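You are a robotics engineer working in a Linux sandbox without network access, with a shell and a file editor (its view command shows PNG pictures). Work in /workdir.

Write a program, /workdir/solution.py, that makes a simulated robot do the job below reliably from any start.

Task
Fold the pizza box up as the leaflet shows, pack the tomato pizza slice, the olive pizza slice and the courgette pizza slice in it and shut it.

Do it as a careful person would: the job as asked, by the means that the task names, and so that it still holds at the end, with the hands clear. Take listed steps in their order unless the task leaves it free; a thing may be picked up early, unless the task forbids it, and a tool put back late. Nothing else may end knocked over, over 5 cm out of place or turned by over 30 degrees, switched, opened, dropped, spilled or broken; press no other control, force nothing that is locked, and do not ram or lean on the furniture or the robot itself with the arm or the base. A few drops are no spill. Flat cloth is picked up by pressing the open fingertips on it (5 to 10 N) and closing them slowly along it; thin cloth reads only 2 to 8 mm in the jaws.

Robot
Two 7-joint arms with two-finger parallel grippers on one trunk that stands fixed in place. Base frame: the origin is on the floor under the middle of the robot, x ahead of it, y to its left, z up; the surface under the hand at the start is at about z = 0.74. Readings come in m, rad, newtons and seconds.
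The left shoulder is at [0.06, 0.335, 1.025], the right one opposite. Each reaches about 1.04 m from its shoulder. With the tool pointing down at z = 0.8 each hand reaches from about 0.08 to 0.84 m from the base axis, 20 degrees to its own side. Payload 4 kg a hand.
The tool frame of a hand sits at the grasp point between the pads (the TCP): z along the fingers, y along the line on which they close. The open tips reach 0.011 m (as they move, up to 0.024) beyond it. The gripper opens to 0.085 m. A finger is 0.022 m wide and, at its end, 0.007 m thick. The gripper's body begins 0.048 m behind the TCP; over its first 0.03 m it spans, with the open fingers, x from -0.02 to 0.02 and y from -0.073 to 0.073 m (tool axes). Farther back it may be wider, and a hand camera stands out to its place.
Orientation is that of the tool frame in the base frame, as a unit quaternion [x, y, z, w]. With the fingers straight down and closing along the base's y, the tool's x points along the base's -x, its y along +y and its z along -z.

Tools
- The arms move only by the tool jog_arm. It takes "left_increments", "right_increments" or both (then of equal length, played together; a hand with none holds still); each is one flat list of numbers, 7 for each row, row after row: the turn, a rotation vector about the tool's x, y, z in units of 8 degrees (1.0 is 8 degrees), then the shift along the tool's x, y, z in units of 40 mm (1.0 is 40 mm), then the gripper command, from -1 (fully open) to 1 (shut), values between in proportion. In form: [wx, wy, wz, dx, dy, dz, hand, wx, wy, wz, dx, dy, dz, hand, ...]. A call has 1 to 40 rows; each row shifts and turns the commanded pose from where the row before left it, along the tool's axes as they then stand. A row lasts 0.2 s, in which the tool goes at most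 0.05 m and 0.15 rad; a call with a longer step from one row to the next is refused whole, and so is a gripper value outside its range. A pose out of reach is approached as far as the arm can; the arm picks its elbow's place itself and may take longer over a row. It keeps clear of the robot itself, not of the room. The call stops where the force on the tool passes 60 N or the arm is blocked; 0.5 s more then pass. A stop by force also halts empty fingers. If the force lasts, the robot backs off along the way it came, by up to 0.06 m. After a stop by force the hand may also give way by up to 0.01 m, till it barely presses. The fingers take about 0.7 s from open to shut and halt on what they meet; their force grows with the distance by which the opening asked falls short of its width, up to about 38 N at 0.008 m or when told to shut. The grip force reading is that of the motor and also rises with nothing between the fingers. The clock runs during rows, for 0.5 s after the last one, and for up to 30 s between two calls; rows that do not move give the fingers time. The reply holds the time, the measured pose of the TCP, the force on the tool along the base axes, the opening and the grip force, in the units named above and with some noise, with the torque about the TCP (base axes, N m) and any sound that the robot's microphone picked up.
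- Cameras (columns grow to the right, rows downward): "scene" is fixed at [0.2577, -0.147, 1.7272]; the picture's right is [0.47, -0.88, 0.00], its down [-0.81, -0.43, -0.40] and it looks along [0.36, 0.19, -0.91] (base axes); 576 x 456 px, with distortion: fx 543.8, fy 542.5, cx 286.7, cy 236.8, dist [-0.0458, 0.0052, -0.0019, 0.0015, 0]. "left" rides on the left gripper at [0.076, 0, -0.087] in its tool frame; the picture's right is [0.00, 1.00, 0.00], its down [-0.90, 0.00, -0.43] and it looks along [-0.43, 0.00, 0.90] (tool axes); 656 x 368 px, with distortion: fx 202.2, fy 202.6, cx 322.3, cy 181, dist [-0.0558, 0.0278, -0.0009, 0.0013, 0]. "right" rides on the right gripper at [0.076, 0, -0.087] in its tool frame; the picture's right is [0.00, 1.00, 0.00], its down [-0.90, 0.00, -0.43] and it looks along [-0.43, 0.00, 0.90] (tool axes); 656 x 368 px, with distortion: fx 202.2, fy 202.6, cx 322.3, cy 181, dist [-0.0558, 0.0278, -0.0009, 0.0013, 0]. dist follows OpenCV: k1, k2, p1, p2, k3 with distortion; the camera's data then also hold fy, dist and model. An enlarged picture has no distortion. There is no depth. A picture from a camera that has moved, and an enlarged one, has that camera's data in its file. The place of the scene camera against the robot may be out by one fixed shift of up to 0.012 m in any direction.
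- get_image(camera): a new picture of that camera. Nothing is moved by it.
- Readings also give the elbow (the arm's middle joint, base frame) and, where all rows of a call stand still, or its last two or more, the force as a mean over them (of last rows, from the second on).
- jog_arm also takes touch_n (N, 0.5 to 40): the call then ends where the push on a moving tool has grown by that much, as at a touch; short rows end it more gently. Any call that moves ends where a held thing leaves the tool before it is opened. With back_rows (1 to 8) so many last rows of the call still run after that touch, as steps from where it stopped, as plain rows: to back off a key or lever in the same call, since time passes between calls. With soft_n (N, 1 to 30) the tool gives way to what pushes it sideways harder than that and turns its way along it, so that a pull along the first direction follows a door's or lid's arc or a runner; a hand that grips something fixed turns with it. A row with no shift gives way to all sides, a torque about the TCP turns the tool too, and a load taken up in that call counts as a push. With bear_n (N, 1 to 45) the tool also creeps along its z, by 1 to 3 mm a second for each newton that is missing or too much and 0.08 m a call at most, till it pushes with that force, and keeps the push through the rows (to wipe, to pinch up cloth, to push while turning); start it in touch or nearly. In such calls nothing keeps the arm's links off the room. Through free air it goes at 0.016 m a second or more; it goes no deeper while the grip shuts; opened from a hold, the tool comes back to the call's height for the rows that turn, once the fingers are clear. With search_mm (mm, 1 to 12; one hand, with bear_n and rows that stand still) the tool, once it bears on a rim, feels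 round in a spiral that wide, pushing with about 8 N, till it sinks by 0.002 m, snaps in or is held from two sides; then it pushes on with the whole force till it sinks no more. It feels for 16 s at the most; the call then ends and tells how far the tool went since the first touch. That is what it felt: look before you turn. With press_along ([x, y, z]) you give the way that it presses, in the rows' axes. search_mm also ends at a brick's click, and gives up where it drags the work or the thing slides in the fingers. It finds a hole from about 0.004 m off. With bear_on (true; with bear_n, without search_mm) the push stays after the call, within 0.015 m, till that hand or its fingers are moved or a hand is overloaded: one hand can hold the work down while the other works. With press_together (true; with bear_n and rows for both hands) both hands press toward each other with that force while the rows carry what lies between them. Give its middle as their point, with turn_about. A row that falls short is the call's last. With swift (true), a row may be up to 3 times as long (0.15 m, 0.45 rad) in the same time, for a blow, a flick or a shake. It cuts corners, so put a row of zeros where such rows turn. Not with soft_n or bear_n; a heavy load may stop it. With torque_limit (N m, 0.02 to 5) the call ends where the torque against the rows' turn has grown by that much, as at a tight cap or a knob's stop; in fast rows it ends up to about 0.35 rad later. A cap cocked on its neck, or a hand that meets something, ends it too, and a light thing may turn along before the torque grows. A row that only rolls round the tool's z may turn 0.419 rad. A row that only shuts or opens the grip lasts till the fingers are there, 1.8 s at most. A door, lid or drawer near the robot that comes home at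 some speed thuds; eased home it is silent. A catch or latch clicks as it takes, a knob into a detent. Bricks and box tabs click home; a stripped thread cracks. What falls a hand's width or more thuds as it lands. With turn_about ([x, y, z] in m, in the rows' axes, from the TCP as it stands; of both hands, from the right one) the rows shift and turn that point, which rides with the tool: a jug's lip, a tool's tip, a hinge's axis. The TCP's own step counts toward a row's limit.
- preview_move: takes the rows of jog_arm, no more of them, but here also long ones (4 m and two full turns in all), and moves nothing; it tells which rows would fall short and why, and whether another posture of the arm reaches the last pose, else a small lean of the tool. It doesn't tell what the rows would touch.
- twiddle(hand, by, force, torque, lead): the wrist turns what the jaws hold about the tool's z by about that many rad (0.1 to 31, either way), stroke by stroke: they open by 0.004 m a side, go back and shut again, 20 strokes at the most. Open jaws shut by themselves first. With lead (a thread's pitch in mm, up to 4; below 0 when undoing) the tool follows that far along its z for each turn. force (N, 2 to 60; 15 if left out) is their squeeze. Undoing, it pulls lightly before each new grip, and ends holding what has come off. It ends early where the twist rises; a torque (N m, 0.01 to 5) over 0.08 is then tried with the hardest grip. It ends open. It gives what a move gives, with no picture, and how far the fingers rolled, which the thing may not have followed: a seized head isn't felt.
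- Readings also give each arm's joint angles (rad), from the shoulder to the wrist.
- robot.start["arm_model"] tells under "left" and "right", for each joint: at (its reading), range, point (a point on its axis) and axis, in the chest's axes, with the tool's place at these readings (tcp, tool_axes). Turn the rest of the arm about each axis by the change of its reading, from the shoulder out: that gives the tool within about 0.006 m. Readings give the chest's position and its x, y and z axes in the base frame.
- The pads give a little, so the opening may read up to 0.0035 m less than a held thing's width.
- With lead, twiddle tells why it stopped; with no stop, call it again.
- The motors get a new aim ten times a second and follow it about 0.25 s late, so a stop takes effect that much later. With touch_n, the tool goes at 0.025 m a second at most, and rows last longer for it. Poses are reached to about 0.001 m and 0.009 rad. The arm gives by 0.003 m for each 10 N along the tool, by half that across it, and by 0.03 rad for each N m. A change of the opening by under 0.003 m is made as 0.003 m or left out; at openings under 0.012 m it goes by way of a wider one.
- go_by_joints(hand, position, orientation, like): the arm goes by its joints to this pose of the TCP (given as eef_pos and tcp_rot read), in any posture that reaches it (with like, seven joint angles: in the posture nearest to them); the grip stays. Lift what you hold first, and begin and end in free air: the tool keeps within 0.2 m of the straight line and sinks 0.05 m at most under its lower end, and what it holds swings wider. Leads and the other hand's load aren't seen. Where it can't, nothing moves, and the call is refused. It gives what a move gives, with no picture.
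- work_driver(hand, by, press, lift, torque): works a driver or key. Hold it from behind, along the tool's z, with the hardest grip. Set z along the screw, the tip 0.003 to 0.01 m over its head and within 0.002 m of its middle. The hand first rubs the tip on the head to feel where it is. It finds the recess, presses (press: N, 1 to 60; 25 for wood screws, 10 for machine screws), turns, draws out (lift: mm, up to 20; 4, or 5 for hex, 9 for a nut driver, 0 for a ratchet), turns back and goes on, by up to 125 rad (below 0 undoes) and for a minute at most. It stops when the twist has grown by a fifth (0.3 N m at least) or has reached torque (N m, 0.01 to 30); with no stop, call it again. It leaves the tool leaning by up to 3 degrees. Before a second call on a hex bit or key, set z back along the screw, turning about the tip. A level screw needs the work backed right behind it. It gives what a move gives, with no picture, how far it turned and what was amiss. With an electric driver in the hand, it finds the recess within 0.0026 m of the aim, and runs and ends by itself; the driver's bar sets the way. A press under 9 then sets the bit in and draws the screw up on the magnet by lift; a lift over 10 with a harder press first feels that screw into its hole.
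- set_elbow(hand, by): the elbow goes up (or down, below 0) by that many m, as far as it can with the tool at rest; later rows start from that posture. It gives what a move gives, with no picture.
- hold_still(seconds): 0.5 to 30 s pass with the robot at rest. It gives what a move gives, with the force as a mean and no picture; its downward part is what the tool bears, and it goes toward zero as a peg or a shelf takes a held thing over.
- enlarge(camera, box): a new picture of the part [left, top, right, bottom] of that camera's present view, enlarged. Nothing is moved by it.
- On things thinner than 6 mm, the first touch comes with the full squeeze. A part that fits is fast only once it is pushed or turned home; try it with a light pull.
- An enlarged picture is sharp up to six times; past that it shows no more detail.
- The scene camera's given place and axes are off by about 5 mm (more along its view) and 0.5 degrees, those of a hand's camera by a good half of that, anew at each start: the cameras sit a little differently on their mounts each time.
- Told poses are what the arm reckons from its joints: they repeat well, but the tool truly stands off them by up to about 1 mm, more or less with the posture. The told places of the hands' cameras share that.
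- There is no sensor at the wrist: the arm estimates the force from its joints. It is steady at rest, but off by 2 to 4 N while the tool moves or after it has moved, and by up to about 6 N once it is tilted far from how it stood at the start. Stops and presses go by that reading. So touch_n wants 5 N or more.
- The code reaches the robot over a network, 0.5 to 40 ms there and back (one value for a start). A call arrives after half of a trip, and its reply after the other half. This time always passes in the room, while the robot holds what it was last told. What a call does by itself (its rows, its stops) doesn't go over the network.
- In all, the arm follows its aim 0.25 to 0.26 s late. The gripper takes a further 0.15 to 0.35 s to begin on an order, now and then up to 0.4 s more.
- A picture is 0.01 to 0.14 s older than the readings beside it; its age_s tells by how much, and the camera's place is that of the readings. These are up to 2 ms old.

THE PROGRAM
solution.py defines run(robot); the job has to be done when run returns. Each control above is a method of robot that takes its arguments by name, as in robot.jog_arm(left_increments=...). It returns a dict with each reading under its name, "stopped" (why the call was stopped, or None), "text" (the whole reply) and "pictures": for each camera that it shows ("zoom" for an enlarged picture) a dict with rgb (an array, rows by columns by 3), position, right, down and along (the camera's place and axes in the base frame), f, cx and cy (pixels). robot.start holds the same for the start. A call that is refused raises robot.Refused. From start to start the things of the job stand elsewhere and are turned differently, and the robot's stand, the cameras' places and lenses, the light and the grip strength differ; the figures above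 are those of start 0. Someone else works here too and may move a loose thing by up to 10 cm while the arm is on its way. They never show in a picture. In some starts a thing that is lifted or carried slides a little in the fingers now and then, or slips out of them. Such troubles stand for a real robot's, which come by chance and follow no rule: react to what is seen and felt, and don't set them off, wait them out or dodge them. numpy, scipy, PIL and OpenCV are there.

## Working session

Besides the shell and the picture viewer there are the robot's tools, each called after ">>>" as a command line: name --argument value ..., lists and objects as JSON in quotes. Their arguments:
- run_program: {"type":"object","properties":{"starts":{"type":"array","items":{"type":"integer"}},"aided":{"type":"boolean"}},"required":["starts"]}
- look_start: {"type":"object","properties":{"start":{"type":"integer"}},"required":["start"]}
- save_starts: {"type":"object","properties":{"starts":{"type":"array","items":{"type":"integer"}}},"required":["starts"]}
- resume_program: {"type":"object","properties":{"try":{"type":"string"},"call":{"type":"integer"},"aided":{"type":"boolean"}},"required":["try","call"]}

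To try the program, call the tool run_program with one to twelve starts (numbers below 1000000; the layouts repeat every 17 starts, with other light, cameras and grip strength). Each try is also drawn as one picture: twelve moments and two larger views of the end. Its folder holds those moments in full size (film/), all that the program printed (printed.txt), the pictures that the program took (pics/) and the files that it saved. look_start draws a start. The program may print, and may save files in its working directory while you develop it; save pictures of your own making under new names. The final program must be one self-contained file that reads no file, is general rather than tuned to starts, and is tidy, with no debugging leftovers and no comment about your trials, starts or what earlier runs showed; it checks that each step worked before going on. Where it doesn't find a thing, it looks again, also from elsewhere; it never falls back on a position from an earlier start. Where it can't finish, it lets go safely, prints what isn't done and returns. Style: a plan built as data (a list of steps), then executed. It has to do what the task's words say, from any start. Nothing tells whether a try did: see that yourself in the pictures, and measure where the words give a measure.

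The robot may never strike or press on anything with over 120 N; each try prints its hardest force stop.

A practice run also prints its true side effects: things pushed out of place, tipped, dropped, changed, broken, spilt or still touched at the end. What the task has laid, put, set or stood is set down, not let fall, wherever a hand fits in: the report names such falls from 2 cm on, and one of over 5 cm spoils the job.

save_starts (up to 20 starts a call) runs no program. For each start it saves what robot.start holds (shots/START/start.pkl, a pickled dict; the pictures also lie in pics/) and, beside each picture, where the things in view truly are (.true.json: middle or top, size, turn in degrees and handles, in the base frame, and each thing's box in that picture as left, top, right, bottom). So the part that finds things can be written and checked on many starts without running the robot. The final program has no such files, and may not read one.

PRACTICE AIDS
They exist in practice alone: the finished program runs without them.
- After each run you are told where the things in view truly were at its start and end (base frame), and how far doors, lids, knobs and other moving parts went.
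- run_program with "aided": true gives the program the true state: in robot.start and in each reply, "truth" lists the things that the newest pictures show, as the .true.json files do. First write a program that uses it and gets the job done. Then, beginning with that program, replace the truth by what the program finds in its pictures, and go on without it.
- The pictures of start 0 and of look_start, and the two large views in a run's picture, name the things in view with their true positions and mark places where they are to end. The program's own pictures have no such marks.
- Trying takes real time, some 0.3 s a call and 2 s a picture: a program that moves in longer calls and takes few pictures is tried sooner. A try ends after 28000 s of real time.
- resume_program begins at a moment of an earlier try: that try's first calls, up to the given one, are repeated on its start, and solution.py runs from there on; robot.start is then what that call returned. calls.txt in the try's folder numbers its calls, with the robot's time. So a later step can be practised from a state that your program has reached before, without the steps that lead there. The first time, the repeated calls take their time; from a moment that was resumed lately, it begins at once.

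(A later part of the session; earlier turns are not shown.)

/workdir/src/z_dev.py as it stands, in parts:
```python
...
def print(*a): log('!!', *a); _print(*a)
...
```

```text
truly, at the start (base frame, m): pizza box middle [0.494, 0.223, 0.741], turned 25.0 degrees; tomato pizza slice middle [0.466, -0.178, 0.762], turned -35.0 degrees; pizza box inside top [0.493, 0.224, 0.743], turned 25.0 degrees; olive pizza slice middle [0.513, -0.116, 0.762], turned -41.0 degrees; courgette pizza slice middle [0.561, -0.054, 0.762], turned -41.0 degrees; pizza box right side middle [0.6, 0.271, 0.741], turned to -0.0 degrees (shut 90.0, open 0.0); pizza box right back ear middle [0.556, 0.368, 0.741], turned to 0.0 degrees (shut 90.0, open 0.0); pizza board middle [0.513, -0.116, 0.746], turned -38.0 degrees; pizza box back wall middle [0.449, 0.32, 0.741], turned to -0.0 degrees (shut 90.0, open 0.0); pizza box right front ear middle [0.645, 0.174, 0.741], turned to -0.0 degrees (shut 90.0, open 0.0); pizza box right lid wing middle [0.502, 0.46, 0.741], turned to 0.0 degrees (shut 90.0, open 0.0); pizza box front wall middle [0.538, 0.125, 0.741], turned to -0.0 degrees (shut 90.0, open 0.0); box leaflet middle [0.811, 0.267, 0.873], turned -89.0 degrees; pizza box lid middle [0.407, 0.413, 0.741], turned to -0.0 degrees (shut 90.0, open 0.0); pizza box wall top middle [0.55, 0.099, 0.741], turned to -0.0 degrees (shut 90.0, open 0.0); pizza box left side middle [0.387, 0.174, 0.741], turned to 0.0 degrees (shut 90.0, open 0.0)
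truly, at the end (base frame, m): pizza box middle [0.514, 0.165, 0.741], turned 0.0 degrees; pizza box wall top middle [0.514, 0.086, 0.792], turned to 92.1 degrees (shut 90.0, open 0.0); pizza box back wall middle [0.514, 0.247, 0.767], turned to 87.5 degrees (shut 90.0, open 0.0); pizza box lid middle [0.514, 0.172, 0.793], turned to 92.3 degrees (shut 90.0, open 0.0); pizza box front wall middle [0.514, 0.083, 0.767], turned to 89.5 degrees (shut 90.0, open 0.0); pizza box lid flap middle [0.514, 0.095, 0.772], turned to 87.3 degrees (shut 90.0, open 0.0); pizza box inner wall middle [0.514, 0.09, 0.767], turned to 87.1 degrees (shut 90.0, open 0.0); pizza board middle [0.513, -0.116, 0.746], turned -38.0 degrees; pizza box left lid wing middle [0.428, 0.168, 0.773], turned to 92.7 degrees (shut 90.0, open 0.0); pizza box right lid wing middle [0.6, 0.169, 0.773], turned to 93.4 degrees (shut 90.0, open 0.0); pizza box left side middle [0.422, 0.164, 0.767], turned to 90.0 degrees (shut 90.0, open 0.0); pizza box right side middle [0.605, 0.165, 0.767], turned to 91.0 degrees (shut 90.0, open 0.0); box leaflet middle [0.811, 0.267, 0.873], turned -89.0 degrees
truly, parts that move: pizza box right side turns from 90 (shut) to 0 (open) degrees: -0 at the start, -0 to 158.6 on the way, 91 at the end; pizza box right back ear turns from 90 (shut) to 0 (open) degrees: 0 at the start, -71.3 to 172 on the way, 89.5 at the end; pizza box back wall turns from 90 (shut) to 0 (open) degrees: -0 at the start, -0.2 to 90.5 on the way, 87.5 at the end; pizza box right front ear turns from 90 (shut) to 0 (open) degrees: -0 at the start, -71.3 to 168 on the way, 89.6 at the end; pizza box right lid wing turns from 90 (shut) to 0 (open) degrees: 0 at the start, 0 to 159.2 on the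 way, 93.4 at the end; pizza box front wall turns from 90 (shut) to 0 (open) degrees: -0 at the start, -0 to 90.7 on the way, 89.5 at the end; pizza box lid turns from 90 (shut) to 0 (open) degrees: -0 at the start, -0 to 92.3 on the way, 92.3 at the end; pizza box wall top turns from 90 (shut) to 0 (open) degrees: -0 at the start, -0 to 93.8 on the way, 92.1 at the end

start 2061: the program ran to its end; ended at 742 s after 382 calls; force stops 0; side effects: none; picture: runs/092_start2061/film.png
truly, at the start (base frame, m): pizza box middle [0.591, 0.157, 0.741], turned -9.0 degrees; tomato pizza slice middle [0.511, -0.263, 0.762], turned -49.0 degrees; pizza box inside top [0.591, 0.159, 0.743], turned -9.0 degrees; olive pizza slice middle [0.572, -0.216, 0.762], turned -55.0 degrees; courgette pizza slice middle [0.634, -0.168, 0.762], turned -56.0 degrees; pizza box left side middle [0.475, 0.176, 0.741], turned to 0.0 degrees (shut 90.0, open 0.0); pizza box left back ear middle [0.492, 0.281, 0.741], turned to 0.0 degrees (shut 90.0, open 0.0); pizza board middle [0.572, -0.216, 0.746], turned -53.0 degrees; pizza box left front ear middle [0.458, 0.069, 0.741], turned to -0.0 degrees (shut 90.0, open 0.0); pizza box back wall middle [0.608, 0.263, 0.741], turned to -0.0 degrees (shut 90.0, open 0.0); pizza box front wall middle [0.574, 0.051, 0.741], turned to -0.0 degrees (shut 90.0, open 0.0); pizza box wall top middle [0.569, 0.023, 0.741], turned to -0.0 degrees (shut 90.0, open 0.0); pizza box inner wall middle [0.565, -0.005, 0.741], turned to -0.0 degrees (shut 90.0, open 0.0); pizza box right side middle [0.706, 0.139, 0.741], turned to 0.0 degrees (shut 90.0, open 0.0); pizza box left lid wing middle [0.519, 0.384, 0.741], turned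 to 0.0 degrees (shut 90.0, open 0.0); pizza box lid middle [0.624, 0.364, 0.741], turned to 0.0 degrees (shut 90.0, open 0.0)
truly, at the end (base frame, m): pizza box middle [0.517, 0.144, 0.741], turned 0.0 degrees; pizza box wall top middle [0.517, 0.065, 0.792], turned to 92.4 degrees (shut 90.0, open 0.0); pizza box back wall middle [0.517, 0.226, 0.767], turned to 87.5 degrees (shut 90.0, open 0.0); pizza box lid middle [0.517, 0.151, 0.792], turned to 92.8 degrees (shut 90.0, open 0.0); pizza box front wall middle [0.517, 0.062, 0.767], turned to 89.5 degrees (shut 90.0, open 0.0); pizza box inner wall middle [0.517, 0.069, 0.767], turned to 86.8 degrees (shut 90.0, open 0.0); pizza box lid flap middle [0.517, 0.073, 0.771], turned to 86.9 degrees (shut 90.0, open 0.0); pizza box left lid wing middle [0.431, 0.148, 0.772], turned to 93.5 degrees (shut 90.0, open 0.0); pizza box right lid wing middle [0.603, 0.148, 0.772], turned to 94.5 degrees (shut 90.0, open 0.0); pizza box left side middle [0.426, 0.144, 0.767], turned to 89.8 degrees (shut 90.0, open 0.0); pizza box right side middle [0.608, 0.144, 0.767], turned to 91.0 degrees (shut 90.0, open 0.0); pizza board middle [0.572, -0.216, 0.746], turned -53.0 degrees; box leaflet middle [0.886, 0.095, 0.873], turned -93.0 degrees
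truly, parts that move: pizza box left side turns from 90 (shut) to 0 (open) degrees: 0 at the start, 0 to 158.7 on the way, 89.8 at the end; pizza box left back ear turns from 90 (shut) to 0 (open) degrees: 0 at the start, -71.5 to 172 on the way, 89.5 at the end; pizza box left front ear turns from 90 (shut) to 0 (open) degrees: -0 at the start, -71.5 to 169.9 on the way, 89.6 at the end; pizza box back wall turns from 90 (shut) to 0 (open) degrees: -0 at the start, -0.2 to 90.5 on the way, 87.5 at the end; pizza box front wall turns from 90 (shut) to 0 (open) degrees: -0 at the start, -0 to 90.7 on the way, 89.5 at the end; pizza box wall top turns from 90 (shut) to 0 (open) degrees: -0 at the start, -0 to 93.9 on the way, 92.4 at the end; pizza box inner wall turns from 90 (shut) to 0 (open) degrees: -0 at the start, -0 to 137.9 on the way, 86.8 at the end; pizza box right side turns from 90 (shut) to 0 (open) degrees: 0 at the start, 0 to 158.6 on the way, 91 at the end

start 2062: the program ran to its end; ended at 775 s after 397 calls; force stops 0; side effects: none; picture: runs/092_start2062/film.png
truly, at the start (base frame, m): pizza box middle [0.617, 0.17, 0.741], turned -30.0 degrees; tomato pizza slice middle [0.596, -0.093, 0.762], turned -169.0 degrees; pizza box inside top [0.618, 0.172, 0.743], turned -30.0 degrees; olive pizza slice middle [0.607, -0.17, 0.762], turned -175.0 degrees; courgette pizza slice middle [0.617, -0.247, 0.762], turned -176.0 degrees; pizza box left side middle [0.515, 0.228, 0.741], turned to 0.0 degrees (shut 90.0, open 0.0); pizza box left front ear middle [0.462, 0.135, 0.741], turned to -0.0 degrees (shut 90.0, open 0.0); pizza box front wall middle [0.564, 0.077, 0.741], turned to -0.0 degrees (shut 90.0,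 open 0.0); pizza box wall top middle [0.55, 0.052, 0.741], turned to -0.0 degrees (shut 90.0, open 0.0); pizza box inner wall middle [0.536, 0.027, 0.741], turned to -0.0 degrees (shut 90.0, open 0.0); pizza box left back ear middle [0.568, 0.321, 0.741], turned to 0.0 degrees (shut 90.0, open 0.0); pizza box back wall middle [0.67, 0.263, 0.741], turned to -0.0 degrees (shut 90.0, open 0.0); pizza board middle [0.607, -0.17, 0.746], turned -172.0 degrees; pizza box right side middle [0.719, 0.112, 0.741], turned to 0.0 degrees (shut 90.0, open 0.0); pizza box right front ear middle [0.666, 0.019, 0.741], turned to -0.0 degrees (shut 90.0, open 0.0); pizza box right back ear middle [0.772, 0.205, 0.741], turned to 0.0 degrees (shut 90.0, open 0.0)
truly, at the end (base frame, m): pizza box middle [0.557, 0.154, 0.741], turned 0.0 degrees; pizza box wall top middle [0.557, 0.075, 0.792], turned to 92.2 degrees (shut 90.0, open 0.0); pizza box back wall middle [0.558, 0.237, 0.767], turned to 87.6 degrees (shut 90.0, open 0.0); pizza box lid middle [0.557, 0.161, 0.791], turned to 93.4 degrees (shut 90.0, open 0.0); pizza box front wall middle [0.557, 0.072, 0.767], turned to 89.5 degrees (shut 90.0, open 0.0); pizza box inner wall middle [0.557, 0.079, 0.767], turned to 87.0 degrees (shut 90.0, open 0.0); pizza box right lid wing middle [0.644, 0.157, 0.771], turned to 92.2 degrees (shut 90.0, open 0.0); pizza box left lid wing middle [0.471, 0.159, 0.771], turned to 92.5 degrees (shut 90.0, open 0.0); pizza board middle [0.607, -0.17, 0.746], turned -172.0 degrees; pizza box right side middle [0.649, 0.153, 0.767], turned to 90.9 degrees (shut 90.0, open 0.0); pizza box left side middle [0.466, 0.155, 0.767], turned to 89.9 degrees (shut 90.0, open 0.0); box leaflet middle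 [0.948, 0.108, 0.873], turned -93.0 degrees
truly, parts that move: pizza box left side turns from 90 (shut) to 0 (open) degrees: 0 at the start, 0 to 158.8 on the way, 89.9 at the end; pizza box left front ear turns from 90 (shut) to 0 (open) degrees: -0 at the start, -71.9 to 168.3 on the way, 89.6 at the end; pizza box front wall turns from 90 (shut) to 0 (open) degrees: -0 at the start, -0 to 90.7 on the way, 89.5 at the end; pizza box wall top turns from 90 (shut) to 0 (open) degrees: -0 at the start, -0 to 94 on the way, 92.2 at the end; pizza box inner wall turns from 90 (shut) to 0 (open) degrees: -0 at the start, -0 to 136.8 on the way, 87 at the end; pizza box left back ear turns from 90 (shut) to 0 (open) degrees: 0 at the start, -71.8 to 171.2 on the way, 89.5 at the end; pizza box back wall turns from 90 (shut) to 0 (open) degrees: -0 at the start, -0.2 to 90.5 on the way, 87.6 at the end; pizza box right side turns from 90 (shut) to 0 (open) degrees: 0 at the start, 0 to 158 on the way, 90.9 at the end

start 2063: the program ran to its end; ended at 735 s after 384 calls; force stops 0; side effects: none; picture: runs/092_start2063/film.png
truly, at the start (base frame, m): pizza box middle [0.602, 0.168, 0.741], turned 11.0 degrees; tomato pizza slice middle [0.692, -0.204, 0.762], turned 63.0 degrees; pizza box inside top [0.602, 0.17, 0.743], turned 11.0 degrees; olive pizza slice middle [0.625, -0.165, 0.762], turned 57.0 degrees; courgette pizza slice middle [0.557, -0.125, 0.762], turned 56.0 degrees; pizza board middle [0.625, -0.165, 0.746], turned 60.0 degrees; pizza box left back ear middle [0.467, 0.25, 0.741], turned to 0.0 degrees (shut 90.0, open 0.0); pizza box left side middle [0.487, 0.145, 0.741], turned to 0.0 degrees (shut 90.0,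 open 0.0); pizza box back wall middle [0.581, 0.274, 0.741], turned to -0.0 degrees (shut 90.0, open 0.0); pizza box left lid wing middle [0.456, 0.356, 0.741], turned to 0.0 degrees (shut 90.0, open 0.0); pizza box lid middle [0.561, 0.374, 0.741], turned to 0.0 degrees (shut 90.0, open 0.0); pizza box left front ear middle [0.509, 0.04, 0.741], turned to -0.0 degrees (shut 90.0, open 0.0); pizza box right back ear middle [0.696, 0.296, 0.741], turned to 0.0 degrees (shut 90.0, open 0.0); pizza box inner wall middle [0.635, 0.007, 0.741], turned to -0.0 degrees (shut 90.0, open 0.0); pizza box front wall middle [0.623, 0.063, 0.741], turned to -0.0 degrees (shut 90.0, open 0.0); pizza box lid flap middle [0.542, 0.469, 0.741], turned to 0.0 degrees (shut 90.0, open 0.0)
truly, at the end (base frame, m): pizza box wall top middle [0.559, 0.074, 0.792], turned to 91.3 degrees (shut 90.0, open 0.0); pizza box back wall middle [0.557, 0.235, 0.767], turned to 87.5 degrees (shut 90.0, open 0.0); pizza box lid middle [0.558, 0.16, 0.792], turned to 92.7 degrees (shut 90.0, open 0.0); pizza box front wall middle [0.559, 0.071, 0.767], turned to 89.4 degrees (shut 90.0, open 0.0); pizza box inner wall middle [0.559, 0.078, 0.767], turned to 87.9 degrees (shut 90.0, open 0.0); pizza box lid flap middle [0.559, 0.082, 0.771], turned to 87.0 degrees (shut 90.0, open 0.0); pizza box right lid wing middle [0.644, 0.157, 0.772], turned to 93.6 degrees (shut 90.0, open 0.0); pizza box left lid wing middle [0.472, 0.155, 0.773], turned to 94.2 degrees (shut 90.0, open 0.0); pizza board middle [0.625, -0.165, 0.746], turned 60.0 degrees; pizza box right side middle [0.649, 0.154, 0.767], turned to 90.3 degrees (shut 90.0, open 0.0); pizza box left side middle [0.466, 0.151, 0.767], turned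 to 89.7 degrees (shut 90.0, open 0.0); box leaflet middle [0.91, 0.2, 0.873], turned -81.0 degrees
truly, parts that move: pizza box left back ear turns from 90 (shut) to 0 (open) degrees: 0 at the start, -73 to 171.9 on the way, 89.4 at the end; pizza box left side turns from 90 (shut) to 0 (open) degrees: 0 at the start, 0 to 159.2 on the way, 89.7 at the end; pizza box back wall turns from 90 (shut) to 0 (open) degrees: -0 at the start, -0.3 to 90.5 on the way, 87.5 at the end; pizza box left lid wing turns from 90 (shut) to 0 (open) degrees: 0 at the start, 0 to 159.7 on the way, 94.2 at the end; pizza box lid turns from 90 (shut) to 0 (open) degrees: 0 at the start, 0 to 92.7 on the way, 92.7 at the end; pizza box left front ear turns from 90 (shut) to 0 (open) degrees: -0 at the start, -73 to 168.5 on the way, 89.6 at the end; pizza box right back ear turns from 90 (shut) to 0 (open) degrees: 0 at the start, -69.1 to 171.3 on the way, 89.5 at the end; pizza box inner wall turns from 90 (shut) to 0 (open) degrees: -0 at the start, -0 to 136.4 on the way, 87.9 at the end

start 2064: the program ran to its end; ended at 721 s after 372 calls; force stops 0; side effects: none; picture: runs/092_start2064/film.png
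truly, at the start (base frame, m): pizza box middle [0.505, 0.241, 0.741], turned -1.0 degrees; tomato pizza slice middle [0.505, -0.109, 0.762], turned -121.0 degrees; pizza box inside top [0.505, 0.243, 0.743], turned -1.0 degrees; olive pizza slice middle [0.569, -0.153, 0.762], turned -127.0 degrees; courgette pizza slice middle [0.633, -0.197, 0.762], turned -128.0 degrees; pizza board middle [0.569, -0.153, 0.746], turned -124.0 degrees; pizza box back wall middle [0.506, 0.349, 0.741], turned to -0.0 degrees (shut 90.0, open 0.0); pizza box right back ear middle [0.623, 0.347, 0.741], turned to 0.0 degrees (shut 90.0, open 0.0); pizza box right side middle [0.622, 0.24, 0.741], turned to 0.0 degrees (shut 90.0, open 0.0); pizza box left back ear middle [0.389, 0.35, 0.741], turned to 0.0 degrees (shut 90.0, open 0.0); pizza box lid middle [0.507, 0.451, 0.741], turned to 0.0 degrees (shut 90.0, open 0.0); pizza box left side middle [0.388, 0.243, 0.741], turned to 0.0 degrees (shut 90.0, open 0.0); pizza box right lid wing middle [0.614, 0.453, 0.741], turned to 0.0 degrees (shut 90.0, open 0.0); pizza box front wall middle [0.504, 0.134, 0.741], turned to -0.0 degrees (shut 90.0, open 0.0); pizza box left lid wing middle [0.401, 0.455, 0.741], turned to 0.0 degrees (shut 90.0, open 0.0); pizza box inner wall middle [0.503, 0.077, 0.741], turned to -0.0 degrees (shut 90.0, open 0.0)
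truly, at the end (base frame, m): pizza box wall top middle [0.512, 0.076, 0.792], turned to 93.1 degrees (shut 90.0, open 0.0); pizza box back wall middle [0.511, 0.237, 0.767], turned to 87.5 degrees (shut 90.0, open 0.0); pizza box lid middle [0.512, 0.162, 0.792], turned to 92.5 degrees (shut 90.0, open 0.0); pizza box front wall middle [0.512, 0.073, 0.767], turned to 89.5 degrees (shut 90.0, open 0.0); pizza box lid flap middle [0.512, 0.084, 0.771], turned to 87.1 degrees (shut 90.0, open 0.0); pizza box inner wall middle [0.512, 0.08, 0.767], turned to 86.1 degrees (shut 90.0, open 0.0); pizza box left lid wing middle [0.425, 0.158, 0.773], turned to 91.8 degrees (shut 90.0, open 0.0); pizza box right lid wing middle [0.597, 0.159, 0.773], turned to 93.8 degrees (shut 90.0, open 0.0); pizza board middle [0.569, -0.153, 0.746], turned -124.0 degrees; pizza box left side middle [0.42, 0.154, 0.767], turned to 89.9 degrees (shut 90.0, open 0.0); pizza box right side middle [0.603, 0.156, 0.767], turned to 90.4 degrees (shut 90.0, open 0.0); box leaflet middle [0.82, 0.27, 0.873], turned -85.0 degrees
truly, parts that move: pizza box back wall turns from 90 (shut) to 0 (open) degrees: -0 at the start, -0.2 to 90.5 on the way, 87.5 at the end; pizza box right back ear turns from 90 (shut) to 0 (open) degrees: 0 at the start, -70.7 to 171.2 on the way, 89.5 at the end; pizza box right side turns from 90 (shut) to 0 (open) degrees: 0 at the start, 0 to 158.5 on the way, 90.4 at the end; pizza box left back ear turns from 90 (shut) to 0 (open) degrees: 0 at the start, -68.3 to 171.6 on the way, 89.5 at the end; pizza box lid turns from 90 (shut) to 0 (open) degrees: 0 at the start, 0 to 92.5 on the way, 92.5 at the end; pizza box left side turns from 90 (shut) to 0 (open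) degrees: 0 at the start, 0 to 157.7 on the way, 89.9 at the end; pizza box right lid wing turns from 90 (shut) to 0 (open) degrees: 0 at the start, 0 to 160.1 on the way, 93.8 at the end; pizza box front wall turns from 90 (shut) to 0 (open) degrees: -0 at the start, -0 to 90.7 on the way, 89.5 at the end

start 2065: the program ran to its end; ended at 730 s after 373 calls; force stops 0; side effects: none; picture: runs/092_start2065/film.png
truly, at the start (base frame, m): pizza box middle [0.538, 0.25, 0.741], turned -5.0 degrees; tomato pizza slice middle [0.646, -0.226, 0.762], turned 50.0 degrees; pizza box inside top [0.538, 0.252, 0.743], turned -5.0 degrees; olive pizza slice middle [0.589, -0.173, 0.762], turned 44.0 degrees; courgette pizza slice middle [0.532, -0.12, 0.762], turned 44.0 degrees; pizza box front wall middle [0.528, 0.143, 0.741], turned to -0.0 degrees (shut 90.0, open 0.0); pizza box left side middle [0.421, 0.261, 0.741], turned to 0.0 degrees (shut 90.0, open 0.0); pizza box wall top middle [0.526, 0.115, 0.741], turned to -0.0 degrees (shut 90.0, open 0.0); pizza box left front ear middle [0.412, 0.154, 0.741], turned to -0.0 degrees (shut 90.0, open 0.0); pizza box inner wall middle [0.523, 0.086, 0.741], turned to -0.0 degrees (shut 90.0, open 0.0); pizza board middle [0.589, -0.173, 0.746], turned 47.0 degrees; pizza box back wall middle [0.548, 0.357, 0.741], turned to -0.0 degrees (shut 90.0, open 0.0); pizza box right side middle [0.655, 0.239, 0.741], turned to 0.0 degrees (shut 90.0, open 0.0); pizza box right front ear middle [0.645, 0.132, 0.741], turned to -0.0 degrees (shut 90.0, open 0.0); pizza box left back ear middle [0.431, 0.367, 0.741], turned to 0.0 degrees (shut 90.0, open 0.0); pizza box right back ear middle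 [0.664, 0.346, 0.741], turned to 0.0 degrees (shut 90.0, open 0.0)
truly, at the end (base frame, m): pizza box middle [0.54, 0.155, 0.741], turned 1.0 degrees; pizza box wall top middle [0.541, 0.076, 0.792], turned to 92.9 degrees (shut 90.0, open 0.0); pizza box back wall middle [0.539, 0.237, 0.767], turned to 87.5 degrees (shut 90.0, open 0.0); pizza box lid middle [0.54, 0.162, 0.792], turned to 92.5 degrees (shut 90.0, open 0.0); pizza box front wall middle [0.541, 0.073, 0.767], turned to 89.5 degrees (shut 90.0, open 0.0); pizza box lid flap middle [0.541, 0.084, 0.771], turned to 87.1 degrees (shut 90.0, open 0.0); pizza box inner wall middle [0.541, 0.08, 0.767], turned to 86.3 degrees (shut 90.0, open 0.0); pizza box right lid wing middle [0.626, 0.159, 0.773], turned to 93.5 degrees (shut 90.0, open 0.0); pizza box right side middle [0.631, 0.155, 0.767], turned to 91.0 degrees (shut 90.0, open 0.0); pizza board middle [0.589, -0.173, 0.746], turned 47.0 degrees; pizza box left side middle [0.448, 0.154, 0.767], turned to 89.6 degrees (shut 90.0, open 0.0); box leaflet middle [0.827, 0.259, 0.873], turned -89.0 degrees
truly, parts that move: pizza box front wall turns from 90 (shut) to 0 (open) degrees: -0 at the start, -0 to 90.7 on the way, 89.5 at the end; pizza box left side turns from 90 (shut) to 0 (open) degrees: 0 at the start, 0 to 157.7 on the way, 89.6 at the end; pizza box wall top turns from 90 (shut) to 0 (open) degrees: -0 at the start, -0 to 93.9 on the way, 92.9 at the end; pizza box left front ear turns from 90 (shut) to 0 (open) degrees: -0 at the start, -68.4 to 170.1 on the way, 89.6 at the end; pizza box inner wall turns from 90 (shut) to 0 (open) degrees: -0 at the start, -0 to 137.1 on the way, 86.3 at the end; pizza box back wall turns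 from 90 (shut) to 0 (open) degrees: -0 at the start, -0.2 to 90.5 on the way, 87.5 at the end; pizza box right side turns from 90 (shut) to 0 (open) degrees: 0 at the start, 0 to 158.7 on the way, 91 at the end; pizza box right front ear turns from 90 (shut) to 0 (open) degrees: -0 at the start, -71.4 to 165.6 on the way, 89.6 at the end
```

```bash
cd /workdir; cmp solution.py /tmp/final_ctx13.py && cmp solution.py runs/092_start2054/solution.py && echo "solution.py is the build of run 092"; for d in runs/092_*; do echo "$d: $(cat $d/printed.txt | tr '\n' '|')"; done; ls runs/092_start2054/pics | grep png | tail -14; ls runs/092_start2054/film
```

```text
solution.py is the build of run 092
runs/092_start2054: 
runs/092_start2055: 
runs/092_start2056: 
runs/092_start2057: 
runs/092_start2058: 
runs/092_start2059: crease the inner wall: the edge slips off the fingers|
runs/092_start2060: 
runs/092_start2061: 
runs/092_start2062: 
runs/092_start2063: 
runs/092_start2064: 
runs/092_start2065: 
380_left.png
381_right.png
384_right.png
386_right.png
395_right.png
397_right.png
399_right.png
403_right.png
408_left.png
409_right.png
414_left.png
415_right.png
431_left.png
432_right.png
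00_0s.png
01_22s.png
02_64s.png
03_90s.png
04_123s.png
05_179s.png
06_225s.png
07_318s.png
08_396s.png
09_497s.png
10_683s.png
11_728s.png
```

```bash
cd /workdir; python3 - <<'EOF'
import glob,cv2,numpy as np
tiles=[]
for d in sorted(glob.glob('runs/092_*')):
    R=sorted(glob.glob(d+'/pics/*_right.png'))
    a=cv2.imread(R[-3])[:,130:530]; b=cv2.imread(sorted(glob.glob(d+'/film/*.png'))[-1])
    a=cv2.resize(a,(272,250)); b=cv2.resize(b,(int(b.shape[1]*250/b.shape[0]),250))
    w=b.shape[1]; b=b[:,max(0,(w-300)//2):max(0,(w-300)//2)+300]
    t=np.hstack([a,b]); cv2.putText(t,d[-4:],(5,22),0,.7,(0,255,255),2); tiles.append(t)
cv2.imwrite('/tmp/r092.png',np.vstack([np.hstack(tiles[i:i+3]) for i in range(0,12,3)]))
EOF
```

```text
(no output)
```

View /tmp/r092.png

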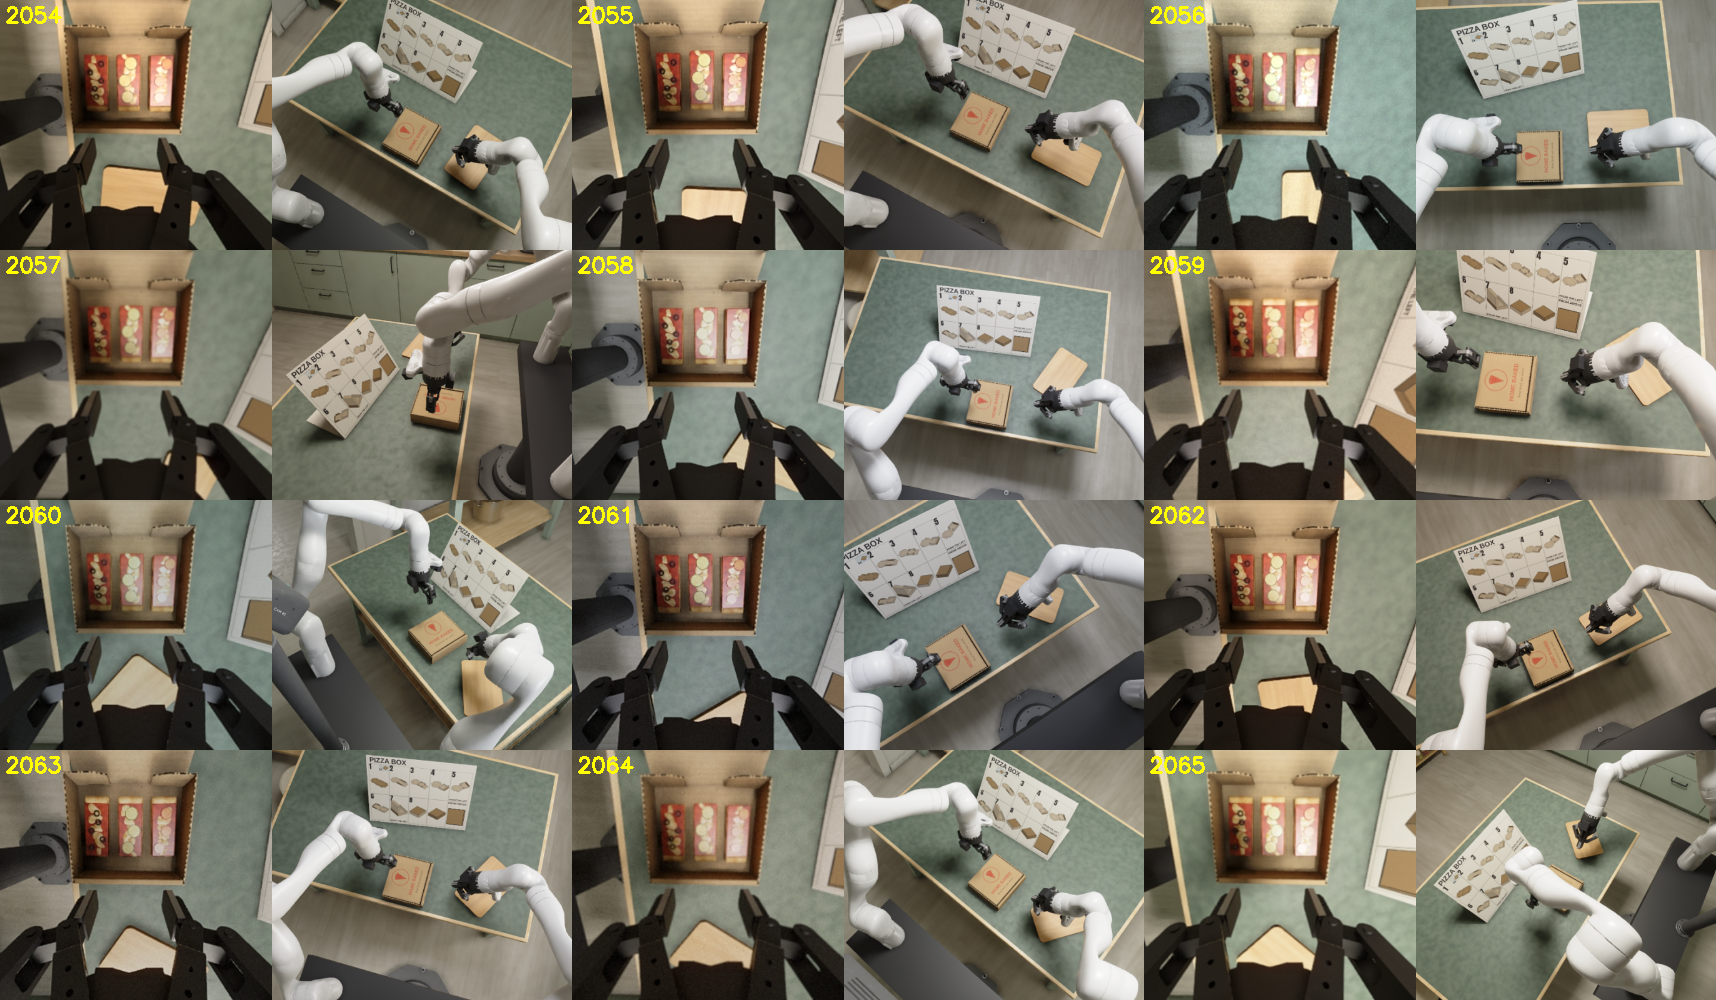

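```bash
cd /workdir; python3 - <<'EOF'
import glob,re
for d in sorted(glob.glob('runs/092_*')):
    s=''.join(l.split()[-1][0] if l.split()[-1]!='go_by_joints' else 'G' for l in open(d+'/calls.txt') if l.strip())
    parts=re.findall(r'h{5,}[gj]*',s)
    print(d[-4:],len(s),s.index('hhhhh'),*parts)
EOF
grep -n -i -E "open\(|pickle|truth|debug|TODO|run 0|start [0-9]|trial|earlier run" solution.py; grep -n "^import\|^from" solution.py; awk 'length>120' solution.py | wc -l; python3 -m pyflakes solution.py 2>&1 | head; tail -n 75 solution.py
```

```text
2054 384 277 hhhhhgjgjgjjjgjjjjgg hhhhhgjgjgjjjgjjjjgg hhhhhgjgjgjjjgjjjjgg
2055 373 268 hhhhhgjgjgjjjgjjjjgg hhhhhgjgjgjjjgjjjjgg hhhhhgjgjgjjjgjjjjgg
2056 383 278 hhhhhgjgjgjjjgjjjjgg hhhhhgjgjgjjjgjjjjgg hhhhhgjgjgjjjgjjjjgg
2057 382 277 hhhhhgjgjgjjjgjjjjgg hhhhhgjgjgjjjgjjjjgg hhhhhgjgjgjjjgjjjjgg
2058 383 278 hhhhhgjgjgjjjgjjjjgg hhhhhgjgjgjjjgjjjjgg hhhhhgjgjgjjjgjjjjgg
2059 396 291 hhhhhgjgjgjjjgjjjjgg hhhhhgjgjgjjjgjjjjgg hhhhhgjgjgjjjgjjjjgg
2060 382 277 hhhhhgjgjgjjjgjjjjgg hhhhhgjgjgjjjgjjjjgg hhhhhgjgjgjjjgjjjjgg
2061 382 277 hhhhhgjgjgjjjgjjjjgg hhhhhgjgjgjjjgjjjjgg hhhhhgjgjgjjjgjjjjgg
2062 397 285 hhhhhgjgjgjjjgjjjjgg hhhhhgjgjgjjjgjjjjgg hhhhhjj hhhhhgjgjgjjjgjjjjgg
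2063 384 279 hhhhhgjgjgjjjgjjjjgg hhhhhgjgjgjjjgjjjjgg hhhhhgjgjgjjjgjjjjgg
2064 372 267 hhhhhgjgjgjjjgjjjjgg hhhhhgjgjgjjjgjjjjgg hhhhhgjgjgjjjgjjjjgg
2065 373 268 hhhhhgjgjgjjjgjjjjgg hhhhhgjgjgjjjgjjjjgg hhhhhgjgjgjjjgjjjjgg
641:        trial, score, reach = box.varied(yaw=yaw), 0, 100
642:        column, row = cells(trial.origin)
645:            for outline in trial.outlines():
651:            best = (top, trial.varied(shift=(MAP_POINTS[row, column] - trial.origin)[:2]))
7:from contextlib import suppress
8:from itertools import product
9:from typing import Callable, NamedTuple
11:import cv2
12:import numpy as np
13:from scipy.spatial.transform import Rotation
0
python3.13: No module named pyflakes
def lid_shut(job):
    return job.box.angle['lid'] + job.box.angle['back wall'] >= 173


def room_made(job):
    return np.ptp(outer_slices(job)) >= 103


def always(job):
    return True


SLIDE = Step('slide the box within easy reach', slide_box, (), {}, well_placed, always)
PLAN = [
    Step('find the blank', survey, (), {}, table_mapped),
    SLIDE,
    *[Step(f'fold the {side} side up', fold_side, (side,),
           {f'{side} side': 93, f'{side} front ear': -40, f'{side} back ear': -40},
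           folded(f'{side} side', 87), folded(f'{side} side', 80))
      for side in SIDES],
    *[Step(f'fold the {side} {end} ear in', fold_ear, (side, end), {f'{side} {end} ear': 88},
           folded(f'{side} {end} ear', 79), folded(f'{side} {end} ear', 65))
      for side, end in (('far', 'back'), ('near', 'back'), ('near', 'front'), ('far', 'front'))],
    *[Step(f'set the {side} side upright', true_side, (side,), {f'{side} side': 91},
           folded(f'{side} side', 88.5, 93.5), always)
      for side in SIDES],
    SLIDE,
    Step('crease the inner wall', crease_inner_wall, (), {'inner wall': 31}, folded('inner wall', 23)),
    Step('fold the front wall up, roll the inner wall over and lock it', lock_front, (), LOCKED,
         front_locked, front_rolled),
    SLIDE,
    *[Step(f'fold the {side} wing up', fold_wing, (side,), {f'{side} wing': 94},
           folded(f'{side} wing', 88), folded(f'{side} wing', 82))
      for side in SIDES],
    Step('fold the flap up', fold_flap, (), {'flap': 54}, folded('flap', 42)),
    Step('lift the lid off the table', lift_lid, (), {'lid': 15}, lid_clear),
    Step('fold the back wall up', raise_back, (), {'back wall': 43, 'lid': 18}, folded('back wall', 28)),
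    Step('pack the tomato slice', pack_slice, ('tomato',), {}, packed('tomato'), holds(1)),
    Step('pack the olive slice', pack_slice, ('olive',), {}, packed('olive'), holds(2)),
    Step('make room for the third slice', make_room, (), {}, room_made, always),
    Step('pack the courgette slice', pack_slice, ('courgette',), {}, packed('courgette'), holds(3)),
    Step('shut the lid', shut_lid, (), {'back wall': 88, 'lid': 93, 'flap': 87}, lid_shut),
]
TRIES = 3
HALTS = 5


def perform(job, step):
    """Acts and looks until the step's check holds. Tells whether the job can go on."""
    tries = halts = 0
    while not step.done(job):
        if tries == TRIES or halts == HALTS:
            return bool(step.passable and step.passable(job))
        try:
            job.attempt = tries
            step.action(job, *step.arguments)
            tries += 1
            if not job.eyes.look(step.bends):
                raise Halt('the box is not seen well enough from here')
        except Halt as halt:
            print(f'{step.name}: {halt}')
            halts += 1
            job.recover(step.bends)
            if step is not SLIDE and can_slide(job):
                perform(job, SLIDE)
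    return True


def run(robot):
    job = Job(robot)
    for index, step in enumerate(PLAN):
        if not perform(job, step):
            print('Not done:', '; '.join(left.name for left in PLAN[index:]))
            break
    job.rig.let_go()
```

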